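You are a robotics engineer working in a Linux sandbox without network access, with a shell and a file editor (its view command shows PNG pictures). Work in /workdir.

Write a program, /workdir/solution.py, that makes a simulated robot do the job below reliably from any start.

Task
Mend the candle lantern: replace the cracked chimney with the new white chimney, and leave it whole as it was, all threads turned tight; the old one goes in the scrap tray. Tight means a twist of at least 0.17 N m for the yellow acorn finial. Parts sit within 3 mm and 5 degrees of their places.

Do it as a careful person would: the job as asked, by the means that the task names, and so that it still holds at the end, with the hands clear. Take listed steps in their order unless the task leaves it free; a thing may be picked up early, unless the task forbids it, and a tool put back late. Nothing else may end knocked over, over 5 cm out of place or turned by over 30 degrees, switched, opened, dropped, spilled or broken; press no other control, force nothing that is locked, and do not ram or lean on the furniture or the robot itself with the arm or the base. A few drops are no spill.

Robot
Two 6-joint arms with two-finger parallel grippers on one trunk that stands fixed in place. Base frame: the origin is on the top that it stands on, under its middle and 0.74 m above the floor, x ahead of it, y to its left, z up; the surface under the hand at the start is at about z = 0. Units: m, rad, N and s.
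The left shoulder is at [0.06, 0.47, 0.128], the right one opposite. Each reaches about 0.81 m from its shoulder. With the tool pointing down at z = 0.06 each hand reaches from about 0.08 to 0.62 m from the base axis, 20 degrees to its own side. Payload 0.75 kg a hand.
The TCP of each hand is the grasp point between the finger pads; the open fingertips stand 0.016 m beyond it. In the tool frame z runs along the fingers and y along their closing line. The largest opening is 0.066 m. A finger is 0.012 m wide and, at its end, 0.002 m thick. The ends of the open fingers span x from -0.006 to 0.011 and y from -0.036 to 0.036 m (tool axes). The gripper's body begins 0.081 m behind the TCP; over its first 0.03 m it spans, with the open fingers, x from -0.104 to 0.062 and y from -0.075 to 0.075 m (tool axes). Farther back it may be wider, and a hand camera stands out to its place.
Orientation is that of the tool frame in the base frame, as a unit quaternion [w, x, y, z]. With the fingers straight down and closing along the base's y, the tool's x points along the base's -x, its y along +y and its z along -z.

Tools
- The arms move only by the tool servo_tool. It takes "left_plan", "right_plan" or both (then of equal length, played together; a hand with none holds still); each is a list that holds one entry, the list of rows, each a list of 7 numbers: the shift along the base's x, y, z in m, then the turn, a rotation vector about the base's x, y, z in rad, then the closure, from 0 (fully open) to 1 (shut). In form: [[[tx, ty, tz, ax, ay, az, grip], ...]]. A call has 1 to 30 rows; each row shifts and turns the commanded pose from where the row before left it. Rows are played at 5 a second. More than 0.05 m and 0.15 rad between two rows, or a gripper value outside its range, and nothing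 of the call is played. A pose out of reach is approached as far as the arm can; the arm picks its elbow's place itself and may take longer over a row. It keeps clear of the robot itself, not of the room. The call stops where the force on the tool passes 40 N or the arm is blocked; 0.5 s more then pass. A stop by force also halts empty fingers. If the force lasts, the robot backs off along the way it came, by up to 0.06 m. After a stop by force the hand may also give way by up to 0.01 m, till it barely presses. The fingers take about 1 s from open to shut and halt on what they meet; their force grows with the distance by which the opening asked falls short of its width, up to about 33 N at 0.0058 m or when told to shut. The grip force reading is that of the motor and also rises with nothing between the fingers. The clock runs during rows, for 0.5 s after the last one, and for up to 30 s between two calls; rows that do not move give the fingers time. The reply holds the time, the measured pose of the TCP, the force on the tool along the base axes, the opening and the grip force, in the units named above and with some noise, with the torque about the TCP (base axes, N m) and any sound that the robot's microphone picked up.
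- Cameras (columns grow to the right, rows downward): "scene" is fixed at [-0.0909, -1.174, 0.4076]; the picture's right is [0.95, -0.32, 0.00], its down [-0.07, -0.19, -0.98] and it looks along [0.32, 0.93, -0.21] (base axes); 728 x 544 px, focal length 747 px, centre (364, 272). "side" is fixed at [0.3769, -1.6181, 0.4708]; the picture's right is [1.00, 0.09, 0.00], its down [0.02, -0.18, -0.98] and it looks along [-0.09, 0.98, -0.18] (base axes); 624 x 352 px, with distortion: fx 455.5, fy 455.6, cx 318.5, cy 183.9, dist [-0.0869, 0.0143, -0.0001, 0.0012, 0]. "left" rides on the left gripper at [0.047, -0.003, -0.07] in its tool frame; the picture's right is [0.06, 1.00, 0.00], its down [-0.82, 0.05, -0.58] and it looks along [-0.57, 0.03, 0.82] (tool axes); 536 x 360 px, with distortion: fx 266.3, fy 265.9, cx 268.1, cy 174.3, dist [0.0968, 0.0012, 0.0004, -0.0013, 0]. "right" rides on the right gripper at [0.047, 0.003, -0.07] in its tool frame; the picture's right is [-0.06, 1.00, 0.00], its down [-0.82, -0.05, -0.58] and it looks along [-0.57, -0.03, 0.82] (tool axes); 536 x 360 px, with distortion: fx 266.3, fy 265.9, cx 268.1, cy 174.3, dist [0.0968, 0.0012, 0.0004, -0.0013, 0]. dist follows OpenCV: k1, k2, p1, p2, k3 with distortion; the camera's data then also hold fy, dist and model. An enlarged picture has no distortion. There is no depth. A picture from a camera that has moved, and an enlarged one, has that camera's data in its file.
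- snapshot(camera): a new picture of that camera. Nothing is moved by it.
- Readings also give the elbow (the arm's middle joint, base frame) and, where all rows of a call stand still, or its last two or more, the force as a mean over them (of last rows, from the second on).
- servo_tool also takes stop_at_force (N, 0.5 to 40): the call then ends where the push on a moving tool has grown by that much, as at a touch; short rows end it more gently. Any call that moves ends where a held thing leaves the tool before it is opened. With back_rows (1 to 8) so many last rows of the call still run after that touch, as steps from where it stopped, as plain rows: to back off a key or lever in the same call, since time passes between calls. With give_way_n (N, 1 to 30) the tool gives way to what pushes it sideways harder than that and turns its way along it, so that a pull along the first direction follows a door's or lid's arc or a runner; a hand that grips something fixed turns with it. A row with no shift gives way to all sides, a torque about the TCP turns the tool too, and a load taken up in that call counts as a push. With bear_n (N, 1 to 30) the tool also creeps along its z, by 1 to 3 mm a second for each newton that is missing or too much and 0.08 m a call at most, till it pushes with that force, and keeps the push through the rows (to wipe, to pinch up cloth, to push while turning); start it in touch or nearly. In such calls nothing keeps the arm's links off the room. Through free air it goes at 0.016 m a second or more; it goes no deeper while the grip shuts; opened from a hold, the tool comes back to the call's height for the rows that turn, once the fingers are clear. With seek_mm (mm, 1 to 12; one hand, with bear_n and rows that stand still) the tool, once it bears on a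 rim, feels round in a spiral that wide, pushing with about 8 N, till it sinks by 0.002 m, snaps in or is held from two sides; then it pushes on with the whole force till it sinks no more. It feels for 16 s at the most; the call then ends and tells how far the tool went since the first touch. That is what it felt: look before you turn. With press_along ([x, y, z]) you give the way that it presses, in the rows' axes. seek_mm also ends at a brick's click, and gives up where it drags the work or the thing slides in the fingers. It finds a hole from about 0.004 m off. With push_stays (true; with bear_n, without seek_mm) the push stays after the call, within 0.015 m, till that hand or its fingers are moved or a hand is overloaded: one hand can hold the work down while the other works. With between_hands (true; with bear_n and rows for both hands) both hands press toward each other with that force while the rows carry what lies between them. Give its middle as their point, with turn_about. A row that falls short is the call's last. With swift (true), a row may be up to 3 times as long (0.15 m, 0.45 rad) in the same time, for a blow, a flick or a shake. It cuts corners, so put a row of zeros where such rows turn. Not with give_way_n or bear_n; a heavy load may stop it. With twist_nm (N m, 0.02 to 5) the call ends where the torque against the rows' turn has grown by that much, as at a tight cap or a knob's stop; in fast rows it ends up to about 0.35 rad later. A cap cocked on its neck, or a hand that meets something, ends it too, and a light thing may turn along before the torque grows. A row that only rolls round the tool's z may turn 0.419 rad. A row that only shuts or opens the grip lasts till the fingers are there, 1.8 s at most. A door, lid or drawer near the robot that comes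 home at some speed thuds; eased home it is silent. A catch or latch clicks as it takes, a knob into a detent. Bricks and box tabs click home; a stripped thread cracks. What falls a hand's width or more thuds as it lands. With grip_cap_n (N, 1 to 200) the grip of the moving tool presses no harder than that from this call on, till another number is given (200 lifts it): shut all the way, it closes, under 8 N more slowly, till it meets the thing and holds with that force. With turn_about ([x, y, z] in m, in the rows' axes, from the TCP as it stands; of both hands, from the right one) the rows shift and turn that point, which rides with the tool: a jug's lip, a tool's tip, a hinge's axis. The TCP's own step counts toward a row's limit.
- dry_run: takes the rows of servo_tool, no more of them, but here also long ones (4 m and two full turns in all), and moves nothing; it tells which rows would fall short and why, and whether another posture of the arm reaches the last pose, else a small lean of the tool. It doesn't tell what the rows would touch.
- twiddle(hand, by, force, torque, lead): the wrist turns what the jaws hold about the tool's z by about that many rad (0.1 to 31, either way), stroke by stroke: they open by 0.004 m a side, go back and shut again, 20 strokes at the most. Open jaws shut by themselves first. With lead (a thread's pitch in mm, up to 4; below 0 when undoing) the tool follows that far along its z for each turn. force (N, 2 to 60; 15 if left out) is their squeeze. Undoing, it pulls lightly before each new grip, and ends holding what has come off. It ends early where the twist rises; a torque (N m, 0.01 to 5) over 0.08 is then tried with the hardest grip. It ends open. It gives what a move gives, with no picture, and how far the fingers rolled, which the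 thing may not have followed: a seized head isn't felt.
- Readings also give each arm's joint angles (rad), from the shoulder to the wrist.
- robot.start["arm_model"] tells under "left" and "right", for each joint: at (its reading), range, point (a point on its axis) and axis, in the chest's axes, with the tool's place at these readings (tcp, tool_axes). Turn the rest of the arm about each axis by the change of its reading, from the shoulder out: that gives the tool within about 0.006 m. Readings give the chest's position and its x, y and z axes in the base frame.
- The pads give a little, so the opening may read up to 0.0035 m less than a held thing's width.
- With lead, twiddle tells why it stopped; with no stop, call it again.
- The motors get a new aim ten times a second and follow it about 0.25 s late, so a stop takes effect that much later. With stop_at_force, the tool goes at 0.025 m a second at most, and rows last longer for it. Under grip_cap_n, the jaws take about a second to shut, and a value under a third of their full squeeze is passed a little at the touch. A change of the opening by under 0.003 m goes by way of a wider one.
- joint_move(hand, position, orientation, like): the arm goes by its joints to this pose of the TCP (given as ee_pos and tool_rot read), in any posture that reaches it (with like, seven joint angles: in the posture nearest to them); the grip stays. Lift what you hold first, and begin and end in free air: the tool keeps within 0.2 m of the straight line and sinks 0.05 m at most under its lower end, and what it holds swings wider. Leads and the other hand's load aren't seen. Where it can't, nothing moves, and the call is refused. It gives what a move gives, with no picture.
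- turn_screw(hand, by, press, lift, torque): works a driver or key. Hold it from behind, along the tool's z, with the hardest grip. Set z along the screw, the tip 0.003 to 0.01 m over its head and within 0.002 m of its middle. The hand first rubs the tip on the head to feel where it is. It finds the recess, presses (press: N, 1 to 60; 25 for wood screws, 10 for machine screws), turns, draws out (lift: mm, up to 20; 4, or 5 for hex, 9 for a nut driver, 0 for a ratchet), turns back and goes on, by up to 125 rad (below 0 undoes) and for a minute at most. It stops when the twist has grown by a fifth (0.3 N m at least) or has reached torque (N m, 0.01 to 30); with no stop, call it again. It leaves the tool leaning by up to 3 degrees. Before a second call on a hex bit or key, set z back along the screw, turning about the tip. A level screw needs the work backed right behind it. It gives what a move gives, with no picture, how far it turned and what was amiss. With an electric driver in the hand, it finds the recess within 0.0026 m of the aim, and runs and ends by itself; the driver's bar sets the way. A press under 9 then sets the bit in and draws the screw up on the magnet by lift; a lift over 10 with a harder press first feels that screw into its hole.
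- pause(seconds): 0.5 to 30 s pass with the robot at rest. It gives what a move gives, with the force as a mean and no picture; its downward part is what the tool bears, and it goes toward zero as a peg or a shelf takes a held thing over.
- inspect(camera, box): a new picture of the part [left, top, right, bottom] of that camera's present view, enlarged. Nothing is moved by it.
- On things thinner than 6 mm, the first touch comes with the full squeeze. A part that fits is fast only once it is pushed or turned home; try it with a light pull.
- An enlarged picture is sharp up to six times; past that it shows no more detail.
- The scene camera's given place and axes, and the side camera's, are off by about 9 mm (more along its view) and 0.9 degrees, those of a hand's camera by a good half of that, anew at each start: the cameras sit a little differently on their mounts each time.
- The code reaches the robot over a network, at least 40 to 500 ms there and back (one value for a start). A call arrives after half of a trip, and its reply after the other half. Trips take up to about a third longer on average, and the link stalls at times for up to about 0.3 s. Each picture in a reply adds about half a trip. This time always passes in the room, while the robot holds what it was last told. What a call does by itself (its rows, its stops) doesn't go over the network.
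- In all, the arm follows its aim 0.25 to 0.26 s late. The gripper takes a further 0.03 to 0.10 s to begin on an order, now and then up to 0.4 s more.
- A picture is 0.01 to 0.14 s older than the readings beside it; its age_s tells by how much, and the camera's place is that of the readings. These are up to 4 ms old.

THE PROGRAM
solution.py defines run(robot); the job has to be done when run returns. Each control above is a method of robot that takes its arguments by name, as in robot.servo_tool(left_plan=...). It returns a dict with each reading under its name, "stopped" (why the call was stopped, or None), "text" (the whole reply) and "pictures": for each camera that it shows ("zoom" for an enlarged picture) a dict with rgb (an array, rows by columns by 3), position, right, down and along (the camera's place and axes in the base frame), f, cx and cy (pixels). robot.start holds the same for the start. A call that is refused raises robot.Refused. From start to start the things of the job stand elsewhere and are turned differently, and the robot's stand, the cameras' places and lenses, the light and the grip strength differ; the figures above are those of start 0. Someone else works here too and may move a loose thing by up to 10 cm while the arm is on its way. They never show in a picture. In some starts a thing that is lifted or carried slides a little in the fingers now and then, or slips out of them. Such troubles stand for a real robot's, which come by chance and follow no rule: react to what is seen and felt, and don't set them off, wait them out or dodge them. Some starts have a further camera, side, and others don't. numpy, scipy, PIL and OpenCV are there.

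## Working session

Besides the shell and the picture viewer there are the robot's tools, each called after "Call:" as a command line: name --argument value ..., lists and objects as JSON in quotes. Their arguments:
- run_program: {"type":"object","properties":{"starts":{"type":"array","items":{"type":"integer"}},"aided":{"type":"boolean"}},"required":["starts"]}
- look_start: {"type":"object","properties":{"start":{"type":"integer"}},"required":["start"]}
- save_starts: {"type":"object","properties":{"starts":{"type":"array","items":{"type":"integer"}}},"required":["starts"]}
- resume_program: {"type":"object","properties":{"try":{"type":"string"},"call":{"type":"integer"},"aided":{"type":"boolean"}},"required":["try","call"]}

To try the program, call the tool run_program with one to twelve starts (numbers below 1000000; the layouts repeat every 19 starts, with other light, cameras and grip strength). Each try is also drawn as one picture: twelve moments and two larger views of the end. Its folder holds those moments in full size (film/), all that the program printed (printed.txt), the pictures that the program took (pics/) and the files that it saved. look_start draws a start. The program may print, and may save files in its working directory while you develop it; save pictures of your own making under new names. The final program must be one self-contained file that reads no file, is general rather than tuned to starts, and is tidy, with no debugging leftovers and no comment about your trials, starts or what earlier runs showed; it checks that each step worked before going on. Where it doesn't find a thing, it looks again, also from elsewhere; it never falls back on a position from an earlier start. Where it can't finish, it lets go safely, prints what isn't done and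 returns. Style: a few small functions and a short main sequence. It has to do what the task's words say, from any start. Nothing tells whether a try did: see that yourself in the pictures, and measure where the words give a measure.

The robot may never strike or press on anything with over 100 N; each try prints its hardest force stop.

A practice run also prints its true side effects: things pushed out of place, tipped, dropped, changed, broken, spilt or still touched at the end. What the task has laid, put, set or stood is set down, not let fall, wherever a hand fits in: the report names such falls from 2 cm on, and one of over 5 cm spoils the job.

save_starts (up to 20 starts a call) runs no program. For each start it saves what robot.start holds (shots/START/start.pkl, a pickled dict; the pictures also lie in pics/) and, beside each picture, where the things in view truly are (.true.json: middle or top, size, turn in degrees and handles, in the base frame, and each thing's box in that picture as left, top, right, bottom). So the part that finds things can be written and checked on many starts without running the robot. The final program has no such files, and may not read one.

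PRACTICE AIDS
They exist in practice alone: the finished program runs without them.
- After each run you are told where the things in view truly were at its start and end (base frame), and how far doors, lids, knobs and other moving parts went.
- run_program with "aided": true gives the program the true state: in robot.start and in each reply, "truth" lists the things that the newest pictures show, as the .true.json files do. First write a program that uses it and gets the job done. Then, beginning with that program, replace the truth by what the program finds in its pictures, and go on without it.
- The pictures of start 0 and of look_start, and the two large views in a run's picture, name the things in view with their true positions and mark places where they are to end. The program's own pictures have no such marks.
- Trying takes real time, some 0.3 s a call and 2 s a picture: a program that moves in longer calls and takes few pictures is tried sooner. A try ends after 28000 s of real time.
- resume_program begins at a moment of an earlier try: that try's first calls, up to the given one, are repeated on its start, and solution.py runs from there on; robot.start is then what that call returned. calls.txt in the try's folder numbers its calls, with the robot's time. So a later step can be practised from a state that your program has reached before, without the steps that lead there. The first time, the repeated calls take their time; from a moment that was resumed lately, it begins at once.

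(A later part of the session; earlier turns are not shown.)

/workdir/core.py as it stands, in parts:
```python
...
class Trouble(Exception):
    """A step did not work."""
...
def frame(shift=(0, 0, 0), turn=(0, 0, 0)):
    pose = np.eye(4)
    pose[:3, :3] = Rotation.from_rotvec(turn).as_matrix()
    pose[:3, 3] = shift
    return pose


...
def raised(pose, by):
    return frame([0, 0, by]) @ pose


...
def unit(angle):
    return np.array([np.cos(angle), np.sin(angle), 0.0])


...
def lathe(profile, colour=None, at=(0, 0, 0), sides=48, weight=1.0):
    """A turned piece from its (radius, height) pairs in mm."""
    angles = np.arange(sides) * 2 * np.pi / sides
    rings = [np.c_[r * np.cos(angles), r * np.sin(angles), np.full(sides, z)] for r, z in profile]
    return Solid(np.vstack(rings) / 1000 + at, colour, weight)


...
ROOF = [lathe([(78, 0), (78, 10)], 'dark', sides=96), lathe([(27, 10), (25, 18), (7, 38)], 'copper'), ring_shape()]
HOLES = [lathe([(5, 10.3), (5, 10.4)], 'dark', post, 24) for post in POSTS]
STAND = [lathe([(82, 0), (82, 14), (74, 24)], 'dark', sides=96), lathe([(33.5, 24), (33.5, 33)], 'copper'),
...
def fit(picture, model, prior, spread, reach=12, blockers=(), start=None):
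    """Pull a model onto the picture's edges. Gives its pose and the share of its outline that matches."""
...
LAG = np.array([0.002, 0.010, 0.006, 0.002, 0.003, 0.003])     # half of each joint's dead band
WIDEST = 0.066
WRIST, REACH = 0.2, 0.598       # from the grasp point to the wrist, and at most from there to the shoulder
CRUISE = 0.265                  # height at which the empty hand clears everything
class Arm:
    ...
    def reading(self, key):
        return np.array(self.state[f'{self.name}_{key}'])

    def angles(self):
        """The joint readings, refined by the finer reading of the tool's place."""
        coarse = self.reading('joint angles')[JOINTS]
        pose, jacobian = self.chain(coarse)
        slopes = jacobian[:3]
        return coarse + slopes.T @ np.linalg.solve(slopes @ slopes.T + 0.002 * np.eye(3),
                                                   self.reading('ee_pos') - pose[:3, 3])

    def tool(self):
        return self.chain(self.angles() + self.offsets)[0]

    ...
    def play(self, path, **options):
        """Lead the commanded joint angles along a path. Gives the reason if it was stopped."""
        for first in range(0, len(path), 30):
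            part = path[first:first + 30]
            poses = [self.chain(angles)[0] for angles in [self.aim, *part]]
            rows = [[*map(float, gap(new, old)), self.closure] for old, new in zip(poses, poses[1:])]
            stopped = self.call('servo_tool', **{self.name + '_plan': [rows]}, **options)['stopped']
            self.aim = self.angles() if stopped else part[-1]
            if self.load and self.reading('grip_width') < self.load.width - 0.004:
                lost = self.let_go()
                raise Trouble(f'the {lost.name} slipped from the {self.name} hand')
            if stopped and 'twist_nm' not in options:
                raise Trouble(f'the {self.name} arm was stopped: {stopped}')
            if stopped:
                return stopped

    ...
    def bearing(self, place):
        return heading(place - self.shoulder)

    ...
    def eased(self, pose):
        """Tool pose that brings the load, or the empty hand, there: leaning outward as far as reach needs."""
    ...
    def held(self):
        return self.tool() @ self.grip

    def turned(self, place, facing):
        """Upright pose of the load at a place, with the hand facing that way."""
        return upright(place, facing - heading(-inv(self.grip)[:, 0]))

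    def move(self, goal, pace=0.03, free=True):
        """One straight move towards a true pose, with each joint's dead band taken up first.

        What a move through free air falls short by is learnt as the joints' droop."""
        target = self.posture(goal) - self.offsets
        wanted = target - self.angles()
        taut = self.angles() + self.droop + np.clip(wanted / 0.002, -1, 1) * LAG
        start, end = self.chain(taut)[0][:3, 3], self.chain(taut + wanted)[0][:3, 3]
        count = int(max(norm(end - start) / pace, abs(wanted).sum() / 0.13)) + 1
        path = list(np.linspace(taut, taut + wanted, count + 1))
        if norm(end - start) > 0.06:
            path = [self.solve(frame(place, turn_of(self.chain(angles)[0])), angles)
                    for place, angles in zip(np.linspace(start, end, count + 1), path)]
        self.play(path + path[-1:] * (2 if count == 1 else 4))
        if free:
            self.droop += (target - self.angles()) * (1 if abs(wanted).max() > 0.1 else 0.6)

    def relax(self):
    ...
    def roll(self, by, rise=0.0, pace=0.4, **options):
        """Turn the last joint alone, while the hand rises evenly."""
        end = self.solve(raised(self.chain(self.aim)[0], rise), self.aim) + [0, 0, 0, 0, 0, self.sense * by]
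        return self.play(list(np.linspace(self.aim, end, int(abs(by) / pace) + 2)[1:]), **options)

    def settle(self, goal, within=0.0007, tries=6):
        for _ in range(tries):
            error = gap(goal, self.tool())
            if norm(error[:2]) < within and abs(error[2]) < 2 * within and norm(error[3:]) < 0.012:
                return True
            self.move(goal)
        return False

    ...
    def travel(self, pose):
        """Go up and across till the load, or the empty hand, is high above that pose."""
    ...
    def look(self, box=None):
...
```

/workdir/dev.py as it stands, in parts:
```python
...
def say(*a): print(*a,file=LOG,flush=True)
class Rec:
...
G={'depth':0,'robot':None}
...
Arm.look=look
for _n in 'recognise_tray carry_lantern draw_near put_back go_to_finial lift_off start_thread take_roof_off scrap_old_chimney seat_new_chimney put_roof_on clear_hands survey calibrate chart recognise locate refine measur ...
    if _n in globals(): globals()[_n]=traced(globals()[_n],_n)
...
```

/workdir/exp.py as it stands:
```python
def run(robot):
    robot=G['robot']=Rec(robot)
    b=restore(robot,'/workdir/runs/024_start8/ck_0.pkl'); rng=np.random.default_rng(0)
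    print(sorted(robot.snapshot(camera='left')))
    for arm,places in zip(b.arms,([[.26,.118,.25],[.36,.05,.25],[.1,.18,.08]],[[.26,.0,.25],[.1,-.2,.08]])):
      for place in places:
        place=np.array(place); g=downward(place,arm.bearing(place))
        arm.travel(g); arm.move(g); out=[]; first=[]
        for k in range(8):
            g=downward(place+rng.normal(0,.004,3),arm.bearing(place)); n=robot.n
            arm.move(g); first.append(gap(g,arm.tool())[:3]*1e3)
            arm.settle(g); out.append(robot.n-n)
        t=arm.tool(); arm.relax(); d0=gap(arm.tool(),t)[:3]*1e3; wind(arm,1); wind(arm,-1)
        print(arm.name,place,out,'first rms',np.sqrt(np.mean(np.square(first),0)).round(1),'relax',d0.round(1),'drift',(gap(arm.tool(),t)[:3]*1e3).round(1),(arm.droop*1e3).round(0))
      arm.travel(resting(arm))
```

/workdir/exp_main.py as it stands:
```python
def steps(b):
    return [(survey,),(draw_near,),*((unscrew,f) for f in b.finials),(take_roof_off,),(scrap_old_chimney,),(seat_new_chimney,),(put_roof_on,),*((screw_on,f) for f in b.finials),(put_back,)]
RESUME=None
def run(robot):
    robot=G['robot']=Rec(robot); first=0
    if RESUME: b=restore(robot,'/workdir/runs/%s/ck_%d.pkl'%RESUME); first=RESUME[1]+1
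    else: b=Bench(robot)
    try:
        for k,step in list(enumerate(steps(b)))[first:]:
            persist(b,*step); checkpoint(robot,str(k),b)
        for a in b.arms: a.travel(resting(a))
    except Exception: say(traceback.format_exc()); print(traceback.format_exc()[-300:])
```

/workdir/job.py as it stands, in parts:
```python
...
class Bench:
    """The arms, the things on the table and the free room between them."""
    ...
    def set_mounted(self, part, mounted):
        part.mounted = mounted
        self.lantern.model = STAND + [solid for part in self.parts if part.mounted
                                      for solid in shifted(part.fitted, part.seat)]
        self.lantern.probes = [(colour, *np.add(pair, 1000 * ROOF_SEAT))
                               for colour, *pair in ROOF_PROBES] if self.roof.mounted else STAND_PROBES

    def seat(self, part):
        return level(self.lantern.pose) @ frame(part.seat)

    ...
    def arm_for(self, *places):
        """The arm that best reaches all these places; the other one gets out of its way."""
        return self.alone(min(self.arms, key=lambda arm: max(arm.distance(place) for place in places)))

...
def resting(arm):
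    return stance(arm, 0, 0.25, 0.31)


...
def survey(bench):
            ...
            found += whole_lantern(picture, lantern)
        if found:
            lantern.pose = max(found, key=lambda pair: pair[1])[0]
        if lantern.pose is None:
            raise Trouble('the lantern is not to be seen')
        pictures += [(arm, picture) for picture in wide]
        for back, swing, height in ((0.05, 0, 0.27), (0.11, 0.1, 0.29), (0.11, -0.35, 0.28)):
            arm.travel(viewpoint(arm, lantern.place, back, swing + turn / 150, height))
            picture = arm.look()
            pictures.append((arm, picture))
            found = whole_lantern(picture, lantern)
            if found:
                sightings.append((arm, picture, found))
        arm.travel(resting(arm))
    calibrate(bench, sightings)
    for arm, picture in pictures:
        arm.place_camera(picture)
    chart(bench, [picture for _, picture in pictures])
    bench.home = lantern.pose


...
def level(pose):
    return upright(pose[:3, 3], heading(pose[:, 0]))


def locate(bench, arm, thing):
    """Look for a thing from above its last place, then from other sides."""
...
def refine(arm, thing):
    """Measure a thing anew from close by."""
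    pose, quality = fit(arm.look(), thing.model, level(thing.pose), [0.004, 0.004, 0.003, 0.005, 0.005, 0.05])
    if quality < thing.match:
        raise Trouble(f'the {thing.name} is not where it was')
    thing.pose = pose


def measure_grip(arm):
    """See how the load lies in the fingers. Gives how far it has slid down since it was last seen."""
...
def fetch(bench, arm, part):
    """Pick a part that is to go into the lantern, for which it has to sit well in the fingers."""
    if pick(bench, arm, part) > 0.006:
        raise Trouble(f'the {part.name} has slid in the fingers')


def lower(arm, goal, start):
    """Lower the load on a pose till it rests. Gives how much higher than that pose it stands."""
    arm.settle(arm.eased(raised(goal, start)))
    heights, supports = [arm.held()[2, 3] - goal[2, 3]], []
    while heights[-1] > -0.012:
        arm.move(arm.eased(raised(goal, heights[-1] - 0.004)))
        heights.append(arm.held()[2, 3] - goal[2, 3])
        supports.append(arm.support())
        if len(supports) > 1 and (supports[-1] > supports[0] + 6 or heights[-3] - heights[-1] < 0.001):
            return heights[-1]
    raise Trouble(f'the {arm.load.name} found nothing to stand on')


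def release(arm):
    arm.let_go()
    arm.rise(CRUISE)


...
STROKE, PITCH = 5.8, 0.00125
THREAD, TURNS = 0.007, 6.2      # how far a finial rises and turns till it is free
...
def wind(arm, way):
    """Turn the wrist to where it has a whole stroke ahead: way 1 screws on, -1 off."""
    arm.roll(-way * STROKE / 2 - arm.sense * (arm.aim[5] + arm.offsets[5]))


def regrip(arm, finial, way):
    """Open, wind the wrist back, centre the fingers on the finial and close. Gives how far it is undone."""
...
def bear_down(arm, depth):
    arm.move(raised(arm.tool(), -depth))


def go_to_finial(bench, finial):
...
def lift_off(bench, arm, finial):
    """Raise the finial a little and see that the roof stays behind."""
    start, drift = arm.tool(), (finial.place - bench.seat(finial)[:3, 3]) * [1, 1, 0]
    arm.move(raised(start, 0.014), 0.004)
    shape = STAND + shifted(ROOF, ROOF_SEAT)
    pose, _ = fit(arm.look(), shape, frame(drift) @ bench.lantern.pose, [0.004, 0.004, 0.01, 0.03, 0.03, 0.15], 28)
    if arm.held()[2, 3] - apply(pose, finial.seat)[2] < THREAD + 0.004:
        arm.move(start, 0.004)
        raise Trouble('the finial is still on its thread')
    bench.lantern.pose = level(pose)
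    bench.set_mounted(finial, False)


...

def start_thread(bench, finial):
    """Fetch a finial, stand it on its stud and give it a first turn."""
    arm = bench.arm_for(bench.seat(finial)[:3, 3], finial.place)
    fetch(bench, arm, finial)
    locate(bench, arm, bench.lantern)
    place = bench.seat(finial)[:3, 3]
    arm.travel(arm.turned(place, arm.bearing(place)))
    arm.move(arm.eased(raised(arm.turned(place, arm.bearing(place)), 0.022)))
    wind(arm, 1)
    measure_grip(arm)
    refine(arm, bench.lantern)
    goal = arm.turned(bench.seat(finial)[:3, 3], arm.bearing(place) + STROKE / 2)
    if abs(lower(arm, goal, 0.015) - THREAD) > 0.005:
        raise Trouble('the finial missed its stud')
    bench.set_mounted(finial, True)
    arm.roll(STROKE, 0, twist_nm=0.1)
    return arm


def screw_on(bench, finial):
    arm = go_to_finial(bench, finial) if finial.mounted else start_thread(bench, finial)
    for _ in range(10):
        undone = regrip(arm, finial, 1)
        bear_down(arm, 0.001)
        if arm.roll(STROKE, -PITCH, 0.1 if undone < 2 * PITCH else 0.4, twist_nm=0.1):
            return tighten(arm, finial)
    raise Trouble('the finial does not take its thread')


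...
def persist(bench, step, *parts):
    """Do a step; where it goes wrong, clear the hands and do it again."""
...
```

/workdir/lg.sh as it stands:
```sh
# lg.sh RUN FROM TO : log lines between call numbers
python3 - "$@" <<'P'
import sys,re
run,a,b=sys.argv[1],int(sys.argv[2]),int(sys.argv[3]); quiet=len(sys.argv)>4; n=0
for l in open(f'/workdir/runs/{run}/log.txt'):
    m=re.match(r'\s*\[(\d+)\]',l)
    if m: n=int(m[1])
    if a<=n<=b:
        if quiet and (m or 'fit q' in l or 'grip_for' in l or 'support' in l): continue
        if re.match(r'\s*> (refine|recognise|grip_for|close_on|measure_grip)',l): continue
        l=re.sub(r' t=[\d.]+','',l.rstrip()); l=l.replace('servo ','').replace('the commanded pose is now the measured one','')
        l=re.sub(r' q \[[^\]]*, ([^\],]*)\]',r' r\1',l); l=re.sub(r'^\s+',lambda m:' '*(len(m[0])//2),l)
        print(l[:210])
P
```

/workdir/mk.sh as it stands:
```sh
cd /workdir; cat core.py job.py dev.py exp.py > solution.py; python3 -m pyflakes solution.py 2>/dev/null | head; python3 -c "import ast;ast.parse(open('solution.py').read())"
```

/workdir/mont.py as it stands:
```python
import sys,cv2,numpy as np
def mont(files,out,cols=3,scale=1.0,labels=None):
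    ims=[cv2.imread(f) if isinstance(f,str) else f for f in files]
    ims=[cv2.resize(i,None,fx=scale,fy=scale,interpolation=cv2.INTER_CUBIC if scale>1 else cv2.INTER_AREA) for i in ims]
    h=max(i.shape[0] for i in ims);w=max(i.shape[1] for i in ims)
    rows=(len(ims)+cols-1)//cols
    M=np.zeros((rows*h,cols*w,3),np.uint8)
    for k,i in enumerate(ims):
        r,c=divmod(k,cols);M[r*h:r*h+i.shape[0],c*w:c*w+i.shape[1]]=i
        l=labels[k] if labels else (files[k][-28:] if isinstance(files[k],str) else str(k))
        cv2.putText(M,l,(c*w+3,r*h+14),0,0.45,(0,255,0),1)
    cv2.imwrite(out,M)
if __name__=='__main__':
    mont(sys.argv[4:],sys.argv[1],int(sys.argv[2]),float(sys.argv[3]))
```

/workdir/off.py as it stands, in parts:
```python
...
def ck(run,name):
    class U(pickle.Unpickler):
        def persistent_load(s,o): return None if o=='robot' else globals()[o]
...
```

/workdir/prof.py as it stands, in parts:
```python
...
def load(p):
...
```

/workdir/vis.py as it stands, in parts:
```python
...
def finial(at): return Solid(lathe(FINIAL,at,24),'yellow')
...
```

```bash
cd /workdir && cp exp.py exp_settle.py && cp exp_main.py exp.py && cp core.py core_v4.py && cp job.py job_v4.py && python3 - <<'P'
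import re
c=open('core.py').read()
c=c.replace("""            part = path[first:first + 30]
""","""            part = np.clip(path[first:first + 30], *self.limits.T)
""")
c=c.replace("""            if self.load and self.reading('grip_width') < self.load.width - 0.004:
""","""            if self.load and (self.reading('grip_width') < self.load.width - 0.004 or self.reading('grip_force') < 3):
""")
c=c.replace("""            self.droop += (target - self.angles()) * (1 if abs(wanted).max() > 0.1 else 0.6)
""","""            gain = 1 if abs(wanted).max() > 0.1 else 0.6
            self.droop = np.clip(self.droop + gain * (target - self.angles()), -MOST_DROOP, MOST_DROOP)
""")
c=c.replace("""WIDEST = 0.066
""","""MOST_DROOP = np.array([0.02, 0.09, 0.06, 0.03, 0.05, 0.03])
WIDEST = 0.066
""")
c=c.replace("""HOLES = [""","""STUD = [lathe([(4, 0), (4, 8), (3, 9)], 'light', sides=24)]
HOLES = [""")
open('core.py','w').write(c)
j=open('job.py').read()
j=j.replace("""    pose, quality = fit(arm.look(), thing.model, level(thing.pose), [0.004, 0.004, 0.003, 0.005, 0.005, 0.05])
    if quality < thing.match:
        raise Trouble(f'the {thing.name} is not where it was')
    thing.pose = pose
""","""    picture = arm.look()
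    for reach in (12, 28):
        pose, quality = fit(picture, thing.model, level(thing.pose), [0.004, 0.004, 0.003, 0.005, 0.005, 0.05], reach)
        if quality >= thing.match:
            thing.pose = pose
            return
    raise Trouble(f'the {thing.name} is not where it was')
""")
j=j.replace("""        arm.move(arm.eased(raised(goal, heights[-1] - 0.004)))
""","""        arm.move(arm.eased(raised(goal, heights[-1] - 0.004)), free=False)
""")
j=j.replace("""    arm.move(raised(arm.tool(), -depth))
""","""    arm.move(raised(arm.tool(), -depth), free=False)
""")
j=j.replace("""    arm.move(raised(start, 0.014), 0.004)
""","""    arm.move(raised(start, 0.014), 0.004, free=False)
""")
j=j.replace("""        arm.move(start, 0.004)
""","""        arm.move(start, 0.004, free=False)
""")
a=j.index("def start_thread"); b=j.index("def screw_on")
j=j[:a]+'''def sight_stud(arm, finial, place, facing):
    """Where a stud stands, measured with the finial held beside it."""
    arm.settle(arm.eased(arm.turned(place + 0.018 * unit(facing) + [0, 0, 0.021], facing)), 0.002)
    measure_grip(arm)
    pose, quality = fit(arm.look(), STUD, frame(place), [0.004, 0.004, 0.0005, 0.003, 0.003, 0.001])
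    if quality < 0.6:
        raise Trouble('a stud is not to be seen')
    return np.r_[pose[:2, 3], finial.screwed_down]


def start_thread(bench, finial):
    """Fetch a finial, stand it on its stud and give it a first turn, which has to take it lower."""
    arm = bench.arm_for(bench.seat(finial)[:3, 3], finial.place)
    fetch(bench, arm, finial)
    locate(bench, arm, bench.lantern)
    place = np.r_[bench.seat(finial)[:2, 3], finial.screwed_down]
    facing = arm.bearing(place) + STROKE / 2
    arm.travel(arm.turned(place, arm.bearing(place)))
    for miss in (0, 0, 0.001, -0.001):
        arm.move(arm.eased(raised(level(arm.held()), place[2] + 0.025 - arm.held()[2, 3])))
        wind(arm, 1)
        place = sight_stud(arm, finial, place, facing)
        if lower(arm, arm.turned(place + miss * unit(facing), facing), 0.014) < THREAD + 0.004:
            arm.roll(STROKE, 0, twist_nm=0.1)
            if arm.held()[2, 3] - place[2] < THREAD + 0.0005:
                bench.set_mounted(finial, True)
                return arm
    raise Trouble('the finial does not go on its stud')


'''+j[b:]
open('job.py','w').write(j)
d=open('dev.py').read()
d=d.replace("'recognise_tray carry","'sight_stud recognise_tray carry")
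open('dev.py','w').write(d)
P
sed -i "s/^RESUME=.*/RESUME=('024_start15',8)/" exp.py && sh mk.sh; grep -n "bear_down" job.py; sh lg.sh 024_start15 38 75 | cut -c1-170 | grep -v "fit q" | tail -42
```

```text
437:def bear_down(arm, depth):
470:        bear_down(arm, 0.001 if finial.turned else 0.004)
513:        bear_down(arm, 0.001)
523:        bear_down(arm, depth)
    [46] l  p [0.2174, 0.0, 0.1845] r-2.922 F [2.7, -9.4, 1.9] Tz 0.06 w 0.036 0.1
  < refine  p[221.7   2.1 161.4] tilt[-0. -0.] yaw-87.2 TRUE [0.217, 0.002] z0.16 tilt0 yaw-88.0
    [48] l  p [0.218, 0.0003, 0.1788] r-2.934 F [-0.4, 2.5, 0.1] Tz 0.02 w 0.036 0.1
   settle True 1 [ 0.4 -0.1  1.7 -0.4  1.   4.1]
    [49] l  p [0.2182, 0.0005, 0.1786] r-2.934 F [0.7, -3.1, 5.8] Tz 0.04 w 0.0241 33.4
 < regrip 0.0000
    [50] l  p [0.2182, 0.0005, 0.1785] r-2.934 F [1.9, -7.3, 10.0] Tz -0.01 w 0.0241 33.1
    [51] l  p [0.2182, 0.0015, 0.1793] r2.854 F [-2.2, 4.3, -0.5] Tz -0.03 w 0.0241 33.1
 > regrip left finial -1 n=51
    [52] l  p [0.2184, 0.001, 0.1789] r2.859 F [2.4, -3.4, 3.1] Tz -0.01 w 0.0362 0.0
    [53] l  p [0.2181, 0.002, 0.1782] r-2.925 F [-2.8, 7.1, -2.2] Tz -0.01 w 0.0362 0.0
  < refine  p[221.9   2.5 162.4] tilt[-0.  0.] yaw-115.3 TRUE [0.217, 0.003] z0.161 tilt0 yaw-117.0
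    [55] l  p [0.2184, -0.0001, 0.1782] r-2.927 F [-2.2, 10.4, -2.7] Tz 0.01 w 0.0362 0.0
    [56] l  p [0.2183, 0.0, 0.18] r-2.936 F [0.0, -0.7, -3.9] Tz 0.01 w 0.0362 0.0
   settle True 2 [ 0.2  0.6  1.5 -2.2 -3.9  4.9]
    [57] l  p [0.2188, -0.0002, 0.1802] r-2.936 F [2.7, -9.5, -1.1] Tz 0.0 w 0.0241 32.6
 < regrip 0.0010
    [58] l  p [0.2189, -0.0001, 0.1802] r-2.936 F [1.3, -5.7, 0.0] Tz -0.01 w 0.0241 33.2
    [59] l  p [0.2185, 0.0017, 0.1814] r2.85 F [-1.3, 2.8, -0.4] Tz -0.04 w 0.0241 33.1
 > regrip left finial -1 n=59
    [60] l  p [0.2184, 0.0013, 0.1815] r2.862 F [1.8, -5.8, 0.8] Tz -0.02 w 0.0362 0.0
    [61] l  p [0.2186, 0.0012, 0.1826] r-2.922 F [0.4, -1.7, -0.2] Tz 0.01 w 0.0362 0.2
  < refine  p[221.9   4.6 163.6] tilt[-0. -0.] yaw-143.6 TRUE [0.218, 0.005] z0.162 tilt0 yaw-145.0
    [63] l  p [0.22, 0.0016, 0.1825] r-2.929 F [2.1, -9.2, 1.5] Tz 0.01 w 0.0362 0.1
    [64] l  p [0.2182, 0.0024, 0.1813] r-2.934 F [2.9, -10.0, 1.3] Tz -0.03 w 0.0362 0.1
   settle True 2 [ 0.4  0.3  1.4 -0.9 -3.7  2.9]
    [65] l  p [0.2185, 0.0028, 0.181] r-2.934 F [3.7, -11.5, 1.3] Tz -0.01 w 0.0237 33.0
 < regrip 0.0022
    [66] l  p [0.2185, 0.0028, 0.181] r-2.936 F [0.6, -4.7, 0.5] Tz 0.05 w 0.0237 33.0
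    [67] l  p [0.2188, 0.0027, 0.182] r2.852 F [2.0, -4.4, 0.7] Tz 0.01 w 0.0237 33.2
 > regrip left finial -1 n=67
    [68] l  p [0.2177, 0.0025, 0.182] r2.859 F [1.6, -2.8, 0.1] Tz 0.0 w 0.0359 0.0
    [69] l  p [0.2177, 0.0021, 0.1824] r-2.923 F [0.8, -3.4, -0.4] Tz 0.04 w 0.0359 0.0
  < refine  p[221.9   4.6 164.7] tilt[-0. -0.] yaw-171.9 TRUE [0.218, 0.004] z0.163 tilt0 yaw-173.0
    [71] l  p [0.2189, 0.0023, 0.1828] r-2.934 F [-1.5, 5.4, -3.0] Tz 0.02 w 0.0359 0.0
   settle True 1 [-0.3  0.4  1.   2.9  1.8  3. ]
    [72] l  p [0.2189, 0.0029, 0.1836] r-2.934 F [-0.9, 0.8, 0.2] Tz 0.0 w 0.0239 33.1
 < regrip 0.0034
    [73] l  p [0.2191, 0.0026, 0.1836] r-2.934 F [0.4, 1.5, 3.3] Tz 0.0 w 0.0239 32.8
    [74] l  p [0.2195, 0.0022, 0.1847] r2.855 F [0.6, -4.5, 5.1] Tz 0.02 w 0.0239 32.4
 > regrip left finial -1 n=74
    [75] l  p [0.2195, 0.0019, 0.1833] r2.862 F [1.5, -5.3, 3.2] Tz -0.01 w 0.0356 0.1
```

Call:
resume_program --try "024_start15" --call 413 --aided true

```text
start 15: the simulator could not run this start; take another
```

```bash
cd /workdir && ls runs | tail -3; sed -i "s/^RESUME=.*/RESUME=('024_start4',8)/" exp.py && sh mk.sh; grep CHECKPOINT runs/024_start4/log.txt | tail -2; df -h /workdir | tail -1; du -sh runs
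```

```text
025_start8
026_start8
027_start15
CHECKPOINT 11 707
CHECKPOINT 12 768
/dev/vda        252G  2.7G   79G   4% /
1.3G	runs
```

Call:
resume_program --try "024_start4" --call 424 --aided true

```text
start 4: the program ran to its end; ended at 1434 s after 283 calls; force stops 0; side effects: none; picture: runs/028_start4/film.png
truly, at the start (base frame, m): black candle lantern middle [0.167, -0.039, 0.084], turned -75.0 degrees; white chimney middle [0.182, -0.23, 0.062], turned 163.0 degrees; round lantern roof middle [0.167, -0.039, 0.189], turned -75.0 degrees; yellow acorn finial middle [0.227, -0.023, 0.175], turned -75.0 degrees; yellow acorn finial middle [0.123, 0.005, 0.175], turned -75.0 degrees; yellow acorn finial middle [0.151, -0.099, 0.175], turned -75.0 degrees; cracked chimney middle [0.167, -0.039, 0.086], turned -75.0 degrees; scrap tray top [0.397, -0.143, 0.004], turned 7.0 degrees; black dowel leg middle [0.301, 0.514, 0.048], turned -90.0 degrees; woolly sheep body middle [0.405, 0.545, 0.03], turned -90.0 degrees; black dowel leg middle [0.301, 0.566, 0.048], turned -90.0 degrees; black dowel leg middle [0.249, 0.514, 0.048], turned -90.0 degrees; black dowel leg middle [0.249, 0.566, 0.048], turned -90.0 degrees; red drilled plinth middle [0.335, 0.35, 0.02], turned -90.0 degrees; finished sample sheep middle [0.565, 0.37, 0.097], turned -102.0 degrees; scrap tray middle [0.397, -0.143, 0.015], turned 7.0 degrees
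truly, at the end (base frame, m): black candle lantern middle [0.175, -0.044, 0.084], turned -70.0 degrees; white chimney middle [0.175, -0.045, 0.086], turned 174.0 degrees; round lantern roof middle [0.183, -0.044, 0.202], turned -68.0 degrees; yellow acorn finial middle [0.026, -0.207, 0.016], turned -75.0 degrees; yellow acorn finial middle [0.124, 0.157, 0.016], turned -64.0 degrees; yellow acorn finial middle [0.319, -0.446, 0.016], turned -156.0 degrees; cracked chimney middle [0.395, -0.144, 0.066], turned -106.0 degrees; scrap tray top [0.397, -0.143, 0.004], turned 7.0 degrees; black dowel leg middle [0.301, 0.514, 0.048], turned -90.0 degrees; black dowel leg middle [0.249, 0.514, 0.048], turned -90.0 degrees; black dowel leg middle [0.301, 0.566, 0.048], turned -90.0 degrees; black dowel leg middle [0.249, 0.566, 0.048], turned -90.0 degrees; woolly sheep body middle [0.405, 0.545, 0.03], turned -90.0 degrees; red drilled plinth middle [0.335, 0.35, 0.02], turned -90.0 degrees; finished sample sheep middle [0.565, 0.37, 0.097], turned -102.0 degrees; black sheep head middle [0.26, 0.192, 0.041], turned -90.0 degrees
screw_on: the lantern is not to be seen
screw_on: the lantern is not to be seen
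screw_on: the lantern is not to be seen
screw_on: the lantern is not to be seen
screw_on: the lantern is not to be seen
ocate(bench, arm, bench.lantern)
    ~~~~~~^^^^^^^^^^^^^^^^^^^^^^^^^^^
  File "solution.py", line 1255, in g
    try: r=f(*a,**k)
           ~^^^^^^^^
  File "solution.py", line 841, in locate
    raise Trouble(f'the {thing.name} is not to be seen')
<run_path>.Trouble: the lantern is not to be seen
```

```bash
cd /workdir && grep CHECKPOINT runs/024_start4/log.txt | tr '\n' ' '; sh lg.sh 024_start4 395 440 | cut -c1-200 | grep -v "fit q"; echo ------; sh lg.sh 028_start4 424 450 | cut -c1-200 | tail -30
```

```text
CHECKPOINT 0 36 CHECKPOINT 1 36 CHECKPOINT 2 116 CHECKPOINT 3 199 CHECKPOINT 4 277 CHECKPOINT 5 308 CHECKPOINT 6 345 CHECKPOINT 7 382 CHECKPOINT 8 424 CHECKPOINT 9 535 CHECKPOINT 10 635 CHECKPOINT 11 707 CHECKPOINT 12 768     [395] r  p [0.2868, -0.3283, 0.1036] r-0.604 F [-4.0, -3.1, 0.4] Tz -0.04 w 0.0297 0.0
   settle True 1 [ 0.6  0.3 -0.2  2.7 -0.6  6.7]
    [396] r  p [0.2883, -0.3268, 0.0767] r-0.609 F [0.9, 0.1, 3.4] Tz -0.04 w 0.0297 0.1
    [397] r  p [0.286, -0.3285, 0.076] r-0.628 F [-0.2, 0.4, 0.9] Tz 0.08 w 0.0297 0.1
    [398] r  p [0.2868, -0.3276, 0.0763] r-0.611 F [-3.8, -2.8, -0.1] Tz -0.04 w 0.0297 0.0
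   settle True 3 [ 0.4 -0.3  0.   1.8  1.1 -2.2]
    [399] r  p [0.2879, -0.3271, 0.0764] r-0.604 F [-2.0, -1.8, 0.6] Tz -0.03 w 0.0032 33.6
    [400] r  p [0.2866, -0.3281, 0.102] r-0.607 F [0.3, -1.1, -6.5] Tz 0.07 w 0.0032 33.4
    [401] r  p [0.2867, -0.3279, 0.1565] r-0.613 F [1.5, -0.3, -6.3] Tz 0.02 w 0.0032 32.8
    [402] r  p [0.2879, -0.3283, 0.2107] r-0.609 F [-0.1, 0.6, -5.9] Tz -0.02 w 0.0032 33.1
    [403] r  p [0.2867, -0.3271, 0.2656] r-0.606 F [-0.5, -0.9, -6.5] Tz 0.0 w 0.0032 33.2
  < measure_grip -0.0004 held p[ 286.8 -330.8  190.5] tilt[-0.2  0.1] yaw-112.4 intool p[ -3.4   0.4 -75.7] tilt[ 0.2 -0.3] yaw179.4 TRUE [0.285, -0.329] z0.189 tilt0 yaw-111.0
 < pick -0.0004
 > locate  right lantern n=404
    [405] r  p [0.2776, -0.1193, 0.2567] r0.035 F [-4.8, -7.5, -6.7] Tz 0.0 w 0.0032 32.6
  < recognise True p[178.2 -43.2   1.5] tilt[ 0.1 -0. ] yaw-68.4 TRUE [0.174, -0.042] z0.0 tilt0 yaw-68.0
    [407] r  p [0.1725, -0.0399, 0.2642] r-0.627 F [-3.1, -11.1, -7.8] Tz -0.02 w 0.0032 33.0
 < measure_grip -0.0001 held p[178.6 -43.2 189.9] tilt[ 0.  -0.2] yaw-68.6 intool p[ -3.4   0.4 -75.6] tilt[ 0.2 -0.2] yaw179.4 TRUE [0.173, -0.044] z0.189 tilt0 yaw-68.0
 > lower right p[180.1 -43.3 151.1] tilt[0. 0.] yaw-68.7 0.0260 n=408
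    [409] r  p [0.1758, -0.0385, 0.2509] r-0.63 F [2.8, 12.8, 3.8] Tz 0.02 w 0.0032 33.2
    [410] r  p [0.1753, -0.0385, 0.2509] r-0.627 F [3.0, 8.6, 0.5] Tz 0.02 w 0.0032 33.2
    [411] r  p [0.1732, -0.0401, 0.2512] r-0.628 F [3.6, 11.8, 4.1] Tz -0.02 w 0.0032 33.2
    [412] r  p [0.1732, -0.0393, 0.2508] r-0.63 F [2.2, 9.3, 1.0] Tz 0.01 w 0.0032 32.7
    [413] r  p [0.1733, -0.0406, 0.2528] r-0.63 F [-0.2, -1.6, -6.3] Tz -0.05 w 0.0032 32.9
    [414] r  p [0.175, -0.0394, 0.2528] r-0.63 F [2.1, 4.4, 1.8] Tz 0.01 w 0.0032 32.6
   settle False 6 [-1.  -0.3 -1.4 -3.6  7.7 -1.4]
    [415] r  p [0.1726, -0.039, 0.2472] r-0.621 F [1.9, 7.6, 3.8] Tz -0.04 w 0.0032 32.7
     support 1.3 z 172.9
    [416] r  p [0.174, -0.0388, 0.2413] r-0.632 F [3.1, 11.8, 2.5] Tz 0.0 w 0.0032 33.5
     support -0.9 z 167.0
    [417] r  p [0.174, -0.04, 0.2386] r-0.623 F [2.8, 13.0, 3.1] Tz 0.02 w 0.0032 32.9
     support -0.4 z 164.3
    [418] r  p [0.174, -0.0401, 0.2355] r-0.63 F [2.6, 10.2, 3.2] Tz -0.05 w 0.0032 33.2
     support 0.3 z 161.2
    [419] r  p [0.1742, -0.0399, 0.2311] r-0.63 F [2.5, 11.4, 2.3] Tz -0.05 w 0.0032 33.0
     support -0.6 z 156.8
    [420] r  p [0.1745, -0.0397, 0.2254] r-0.628 F [2.9, 12.3, 2.6] Tz 0.02 w 0.0032 33.3
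     support -0.5 z 151.1
    [421] r  p [0.1744, -0.0398, 0.225] r-0.627 F [2.1, 11.6, 3.2] Tz -0.06 w 0.0032 32.6
     support 0.3 z 150.7
    [422] r  p [0.1741, -0.0394, 0.2245] r-0.628 F [0.4, -1.0, 5.9] Tz -0.06 w 0.0032 33.3
     support 6.6 z 150.2
 < lower -0.0009
    [423] r  p [0.1742, -0.039, 0.2244] r-0.628 F [0.7, 4.9, 2.8] Tz -0.01 w 0.0304 0.1
    [424] r  p [0.1729, -0.0408, 0.2603] r-0.634 F [-2.4, -10.0, -6.1] Tz 0.01 w 0.0304 0.1
CHECKPOINT 8 424
> screw_on  finial n=424
 > start_thread  finial n=424
  > pick  right finial n=424
   > locate  right finial n=424
    [425] r  p [0.173, -0.041, 0.2604] r-0.634 F [0.0, 0.7, 0.3] Tz 0.06 w 0.066 0.0
    [426] r  p [0.0338, -0.2314, 0.2726] r0.024 F [-0.1, 5.2, 3.4] Tz 0.0 w 0.066 0.0
    < recognise True p[  30.3 -189.4   -0.2] tilt[ 0. -0.] yaw-52.7 TRUE [0.029, -0.191] z0.0 tilt0 yaw-65.0
   < grip_for p[ 0.  0. 22.] tilt[-0.  0.] yaw-43.0
   > approach right finial p[ 0.  0. 22.] tilt[-0.  0.] yaw-43.0 n=427
    [428] r  p [0.0274, -0.1879, 0.2592] r0.033 F [1.8, -5.1, -4.3] Tz -0.01 w 0.066 0.0
    [429] r  p [0.0297, -0.1906, 0.0565] r0.023 F [0.0, 1.6, 2.6] Tz 0.05 w 0.066 0.0
    < refine  p[  31.6 -187.2    0. ] tilt[-0. -0.] yaw-41.2 TRUE [0.029, -0.191] z0.0 tilt0 yaw-65.0
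    [431] r  p [0.0293, -0.191, 0.056] r0.019 F [1.3, 1.6, 3.2] Tz 0.0 w 0.0358 0.1
    [432] r  p [0.0295, -0.19, 0.0537] r0.021 F [0.7, -5.0, 0.8] Tz -0.08 w 0.0358 0.1
   settle True 1 [-0.   1.5  0.6  3.4 -1.7  2.7]
    [433] r  p [0.0287, -0.1871, 0.0221] r0.028 F [0.1, 0.9, 2.3] Tz -0.07 w 0.0358 0.1
    [434] r  p [0.0291, -0.189, 0.0203] r0.014 F [-0.4, 4.9, 0.1] Tz 0.04 w 0.0358 0.1
   settle True 2 [-0.   0.4  0.9 -0.8 -4.1 -0.1]
    [435] r  p [0.0291, -0.1897, 0.0195] r0.01 F [-2.0, 3.6, 1.3] Tz 0.04 w 0.0235 33.3
    [436] r  p [0.0296, -0.1897, 0.0473] r0.017 F [0.0, -0.2, -5.0] Tz 0.0 w 0.0235 33.4
    [437] r  p [0.0304, -0.1903, 0.1014] r0.019 F [0.7, -0.9, -4.9] Tz 0.0 w 0.0235 33.1
    [438] r  p [0.0299, -0.1888, 0.1543] r0.024 F [-0.2, -0.3, -4.7] Tz 0.0 w 0.0235 33.0
    [439] r  p [0.0313, -0.1886, 0.2113] r0.012 F [-0.4, -0.2, -5.0] Tz 0.0 w 0.0235 33.4
    [440] r  p [0.0298, -0.1888, 0.2623] r0.023 F [0.3, -4.9, -4.4] Tz -0.02 w 0.0235 33.1
   < measure_grip 0.0003 held p[  31.2 -187.4  242.3] tilt[-0.2  2.1] yaw-41.6 intool p[  0.8  -0.2 -20.6] tilt[1.8 0.4] yaw-137.2 TRUE [0.029, -0.19] z0.242 tilt0 yaw-66.0
  < pick 0.0003
  > locate  right lantern n=441
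------
    [429] r  p [0.0242, -0.1909, 0.0535] r0.072 F [-0.1, 2.2, 2.5] Tz 0.01 w 0.066 0.0
    fit q=1.00 p[  31.2 -188.4   -0. ] tilt[-0.  0.] yaw-40.7 pic 430
    < refine  p[  31.2 -188.4   -0. ] tilt[-0.  0.] yaw-40.7 TRUE [0.028, -0.192] z0.0 tilt0 yaw-66.0
    [431] r  p [0.0245, -0.191, 0.0532] r0.072 F [-1.4, 0.2, 2.0] Tz 0.06 w 0.0359 0.0
    [432] r  p [0.0268, -0.1903, 0.0535] r0.065 F [1.3, -4.6, -1.1] Tz 0.04 w 0.0359 0.1
    [433] r  p [0.0263, -0.1892, 0.0552] r0.075 F [0.0, 1.8, -2.5] Tz 0.02 w 0.0359 0.1
    [434] r  p [0.0263, -0.1896, 0.0534] r0.066 F [-0.5, -1.0, 1.1] Tz 0.01 w 0.0359 0.0
    [435] r  p [0.026, -0.1895, 0.0554] r0.068 F [-1.1, 3.0, -3.6] Tz 0.04 w 0.0359 0.0
    [436] r  p [0.0258, -0.1889, 0.0546] r0.073 F [-0.7, 0.3, 2.0] Tz 0.05 w 0.0359 0.1
    [437] r  p [0.0266, -0.1899, 0.0546] r0.072 F [0.1, 4.2, 0.2] Tz 0.02 w 0.0359 0.1
   settle False 6 [ 2.5  0.4 -0.3 -1.1 19.4 19.9]
    [438] r  p [0.0266, -0.1899, 0.0203] r0.079 F [-0.1, 1.5, 2.3] Tz 0.07 w 0.0359 0.1
    [439] r  p [0.0266, -0.1888, 0.0222] r0.086 F [-1.1, 4.8, -2.5] Tz 0.02 w 0.0359 0.0
    [440] r  p [0.0268, -0.1907, 0.0198] r0.079 F [-0.1, -1.5, -0.2] Tz 0.0 w 0.0359 0.0
    [441] r  p [0.0267, -0.1891, 0.0219] r0.082 F [-1.3, 1.6, -3.2] Tz 0.04 w 0.0359 0.0
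    [442] r  p [0.0262, -0.1906, 0.0207] r0.077 F [0.1, 0.8, 1.8] Tz 0.04 w 0.0359 0.1
    [443] r  p [0.0268, -0.1899, 0.0212] r0.072 F [-1.4, 1.5, -2.8] Tz 0.03 w 0.0359 0.0
   settle False 6 [ 2.   0.2  0.1 -1.8 17.5 20.8]
    [444] r  p [0.0269, -0.1894, 0.0214] r0.072 F [-0.5, 0.9, -0.1] Tz -0.07 w 0.0233 33.3
    [445] r  p [0.0252, -0.1908, 0.0473] r0.126 F [1.0, 0.2, -5.6] Tz 0.0 w 0.0233 33.1
    [446] r  p [0.0226, -0.1914, 0.1046] r0.159 F [0.4, 0.7, -4.5] Tz 0.04 w 0.0233 33.1
    [447] r  p [0.0215, -0.1908, 0.1582] r0.147 F [-0.6, -1.7, -3.8] Tz 0.05 w 0.0233 33.0
    [448] r  p [0.0218, -0.1913, 0.2107] r0.133 F [-0.5, 0.5, -3.6] Tz -0.01 w 0.0233 32.9
    [449] r  p [0.0221, -0.1906, 0.2667] r0.12 F [0.9, -4.6, -4.7] Tz -0.05 w 0.0233 33.2
    fit q=1.00 p[  23.7 -189.   266.7] tilt[-1.9  1.3] yaw-42.5 pic 450
    fit q=1.00 p[  23.7 -189.   266.7] tilt[-1.9  1.3] yaw-42.5 pic 450
    fit q=1.00 p[  23.7 -189.   266.7] tilt[-1.9  1.3] yaw-42.5 pic 450
   < measure_grip 0.0003 held p[  24.4 -189.5  244.7] tilt[-1.9  1.3] yaw-42.5 intool p[  0.3   0.  -22.4] tilt[ 1.7 -0.7] yaw-135.9 TRUE [0.021, -0.192] z0.244 tilt2 yaw-68.0
  < pick 0.0003
  > locate  right lantern n=450
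```

View /workdir/runs/028_start4/film.png

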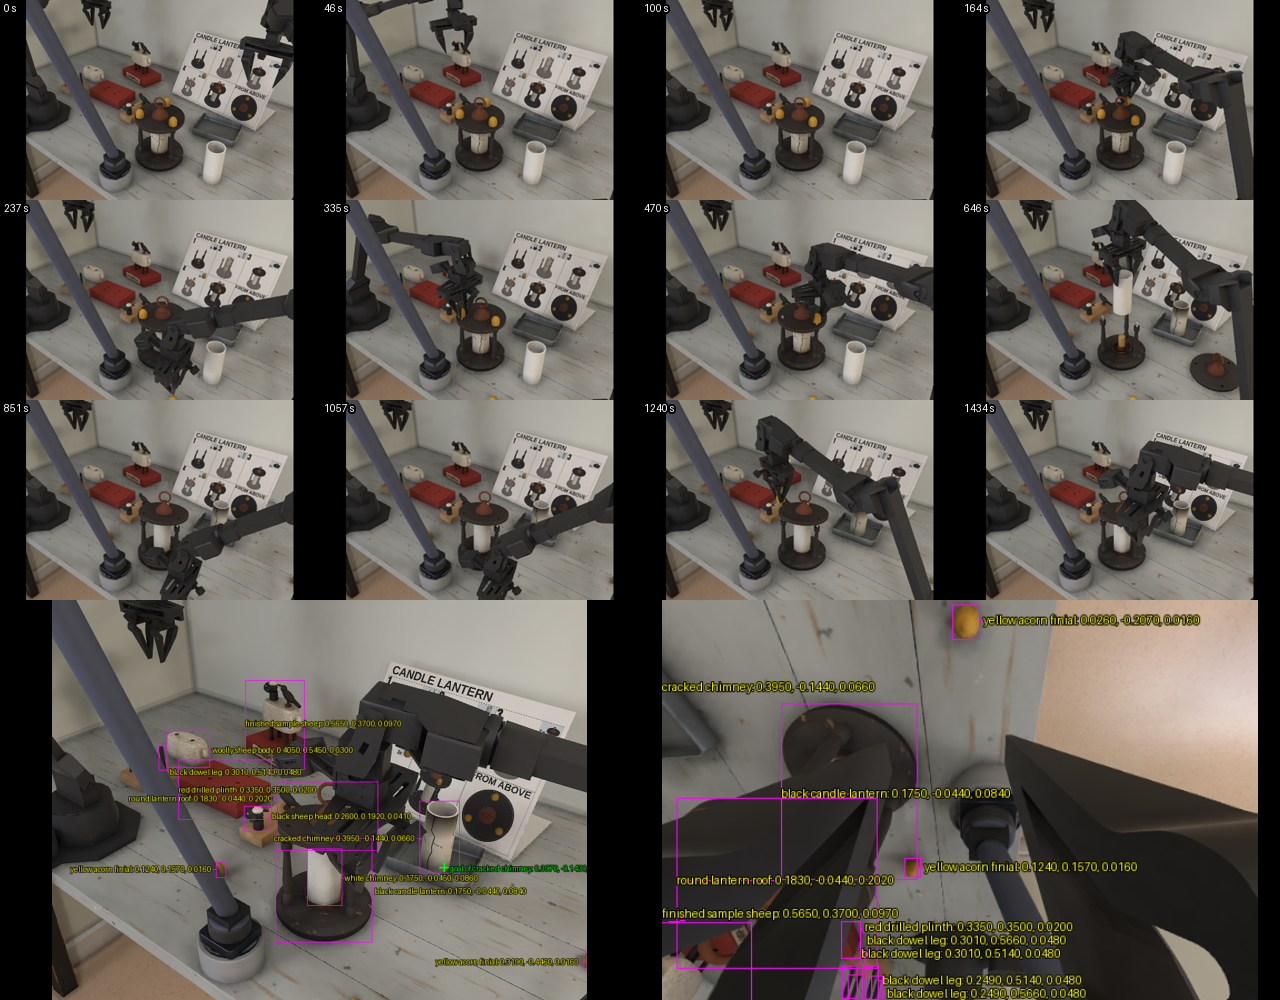

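```bash
cd /workdir && python3 - <<'P'
import numpy as np
np.set_printoptions(precision=0,suppress=True,linewidth=220)
a=np.loadtxt('runs/024_start4/plays.txt'); a=a[a[:,1]==0]
for r in a[::14]: print(int(r[0]),'aim-q',(r[3:9]-r[9:15])*1e3)
a=np.loadtxt('runs/028_start4/plays.txt')
for r in a[:14]: print(int(r[0]),'aim-q',(r[3:9]-r[9:15])*1e3,'droop',r[15:21]*1e3)
P
sed -n '420,426p' runs/028_start4/calls.txt; sed -n '420,426p' runs/024_start4/calls.txt
```

```text
420 728.6 s servo_tool
421 729.8 s servo_tool
422 731.0 s servo_tool
423 732.6 s servo_tool
424 734.1 s servo_tool
425 736.2 s servo_tool
426 741.9 s servo_tool
420 728.3 s servo_tool
421 729.5 s servo_tool
422 730.7 s servo_tool
423 732.2 s servo_tool
424 733.8 s servo_tool
425 736.0 s servo_tool
426 741.3 s servo_toolTraceback (most recent call last):
  File "<stdin>", line 3, in <module>
    arr = _read(fname, dtype=dtype, comment=comment, delimiter=delimiter,
                converters=converters, skiplines=skiprows, usecols=usecols,
                unpack=unpack, ndmin=ndmin, encoding=encoding,
                max_rows=max_rows, quote=quotechar)
    fh = np.lib._datasource.open(fname, 'rt', encoding=encoding)
    return ds.open(path, mode, encoding=encoding, newline=newline)
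           ~~~~~~~^^^^^^^^^^^^^^^^^^^^^^^^^^^^^^^^^^^^^^^^^^^^^^^^
    raise FileNotFoundError(f"{path} not found.")
FileNotFoundError: runs/024_start4/plays.txt not found.
```

```bash
cd /workdir && python3 - <<'P'
import numpy as np
np.set_printoptions(precision=0,suppress=True,linewidth=220)
a=np.loadtxt('runs/028_start4/plays.txt')
for r in list(a[:10])+list(a[10::40]): print(int(r[0]),'q',(r[9:15]*1e3),'aim-q',(r[3:9]-r[9:15])*1e3,'droop',r[15:21]*1e3)
exec(open('off.py').read())
for k in range(0,13):
    b=ck('024_start4',k)[1]
    print(k,[(a.aim-a.angles())*1e3 for a in b.arms])
P
```

```text
425 q [1327.  288. 1080.  -35. 1733. -618.] aim-q [  -5.   56. -102.   16.   74.  -16.] droop [ -0.   3. -32.   1.  -2.   1.]
426 q [1734. -411. 1834.  -62. 1678.   73.] aim-q [-41.  23. -26.  42.  17. -45.] droop [ -0.   3. -32.   1.  -2.   1.]
428 q [1716. -244. 1730.  -33. 1680.   42.] aim-q [-38.  39. -53.  42.  26. -51.] droop [-20.  33. -32.  30.  20. -30.]
429 q [1721.  -62. 2269.  -40.  940.   72.] aim-q [-43.  38. -42.  49.  28. -82.] droop [-20.  29. -47.  30.  23. -30.]
431 q [1719.  -62. 2270.  -38.  939.   72.] aim-q [-41.  38. -43.  47.  30. -82.] droop [-20.  28. -48.  30.  31. -30.]
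432 q [1713.  -55. 2261.  -42.  951.   65.] aim-q [-41.  36. -54.  50.  33. -83.] droop [-20.  28. -48.  30.  31. -30.]
433 q [1717.  -61. 2260.  -47.  949.   75.] aim-q [-45.  19. -49.  56.  30. -93.] droop [-20.  27. -48.  30.  31. -30.]
434 q [1714.  -54. 2260.  -42.  949.   66.] aim-q [-42.  34. -46.  50.  34. -84.] droop [-20.  28. -48.  30.  31. -30.]
435 q [1716.  -61. 2260.  -42.  951.   68.] aim-q [-44.  19. -44.  51.  33. -86.] droop [-20.  26. -48.  30.  32. -30.]
436 q [1717.  -58. 2259.  -44.  947.   73.] aim-q [-45.  38. -43.  53.  33. -91.] droop [-20.  28. -47.  30.  32. -30.]
437 q [1717.  -58. 2259.  -47.  953.   72.] aim-q [-45.  27. -42.  56.  34. -90.] droop [-20.  28. -46.  30.  33. -30.]
488 q [1738.  -94. 2316.  -42.  929.   87.] aim-q [-56.  32. -46.  50.  36. -97.] droop [-20.  21. -49.  30.  34. -30.]
537 q [1768. -329. 1996.  -91. 1435.  194.] aim-q [-58.  17. -61.  48.  35. -78.] droop [-20.  23. -49.  30.  29. -30.]
588 q [1703.  -54. 2394.  -70.  767.  113.] aim-q [-45.  23. -29.  57.  31. -94.] droop [-20.  18. -39.  30.  36. -30.]
639 q [1712.  -85. 2391.  -65.  792.  119.] aim-q [ -58.    8.  -29.   58.   31. -108.] droop [-20.  10. -31.  30.  30. -30.]
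688 q [1376. -482. 1929.  -57. 1601.   84.] aim-q [-62.  16. -23.  44.  21. -73.] droop [-16. -62.  60.  19. -50. -18.]
0 [array([  1.369,   3.185, -19.191,   3.774,   2.928,   8.484]), array([  0.943,   5.842, -23.643,   2.592,   2.152,   6.474])]
1 [array([  1.369,   3.185, -19.191,   3.774,   2.928,   8.484]), array([  0.943,   5.842, -23.643,   2.592,   2.152,   6.474])]
2 [array([  1.198,   8.416, -25.516,   2.985,   7.968,   6.936]), array([ -4.518,  -2.446, -18.8  ,  -1.331,  -8.217,  -4.765])]
3 [array([ -3.019,  -5.688, -17.331,   2.223,  -3.032,   3.142]), array([ 18.067,  -6.042,  -5.25 ,   1.607, -10.642,  19.572])]
4 [array([ 12.293,   6.454, -26.162,   0.149,   0.986,  23.594]), array([ 10.709,  -3.449,  -2.537,   3.296, -16.581,  11.069])]
5 [array([ 12.293,   6.454, -26.162,   0.149,   0.986,  23.594]), array([  5.609,   0.967, -15.273,   6.882,  -9.906,  12.104])]
6 [array([ 12.293,   6.454, -26.162,   0.149,   0.986,  23.594]), array([ -1.38 , -21.196,   4.284,   8.4  , -17.343,  -0.363])]
7 [array([ 12.293,   6.454, -26.162,   0.149,   0.986,  23.594]), array([ -0.638,   4.723, -20.023,   1.053,  -8.21 ,  -6.153])]
8 [array([ 12.293,   6.454, -26.162,   0.149,   0.986,  23.594]), array([ -1.405,  15.269, -38.999,   3.667,   1.51 ,  -0.37 ])]
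9 [array([ 12.293,   6.454, -26.162,   0.149,   0.986,  23.594]), array([-1.082,  0.265,  6.06 ,  4.311, -5.025,  8.289])]
10 [array([ -0.384, -10.193,  31.97 ,  -0.695, -15.158, -12.39 ]), array([-16.985, -18.511,  30.432,  11.672, -48.776,  -5.659])]
11 [array([ 10.606, -21.802,  28.698, -15.187, -47.098,  -2.632]), array([-1.892,  2.322, -2.836,  2.12 ,  1.378, -1.338])]
12 [array([ 10.606, -21.802,  28.698, -15.187, -47.098,  -2.632]), array([ -1.841, -13.072,  17.771,   3.644, -12.297,  -0.236])]
```

```bash
cd /workdir && cat > exp.py <<'P'
def breakaway(b,f):
    arm=go_to_finial(b,f); regrip(arm,f,-1); bear_down(arm,0.008); out=[]; t0=arm.reading('wrist_torque')[2]
    for k in range(9):
        arm.roll(-0.06,0,0.03); out.append(round(float(arm.reading('wrist_torque')[2]-t0),2))
    y=b.lantern.yaw; release(arm); locate(b,arm,b.lantern); print('breakaway',out,'lantern turned %.1f'%np.degrees(b.lantern.yaw-y))
def run(robot):
    robot=G['robot']=Rec(robot); b=Bench(robot)
    try:
        persist(b,survey); persist(b,draw_near)
        f=b.finials[0]
        persist(b,unscrew,f); persist(b,screw_on,f); persist(b,breakaway,f)
        f=b.finials[1]
        persist(b,unscrew,f); persist(b,screw_on,f)
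        for a in b.arms: a.travel(resting(a))
    except Exception: say(traceback.format_exc()); print(traceback.format_exc()[-300:])
P
sh mk.sh
```

```text
(no output)
```

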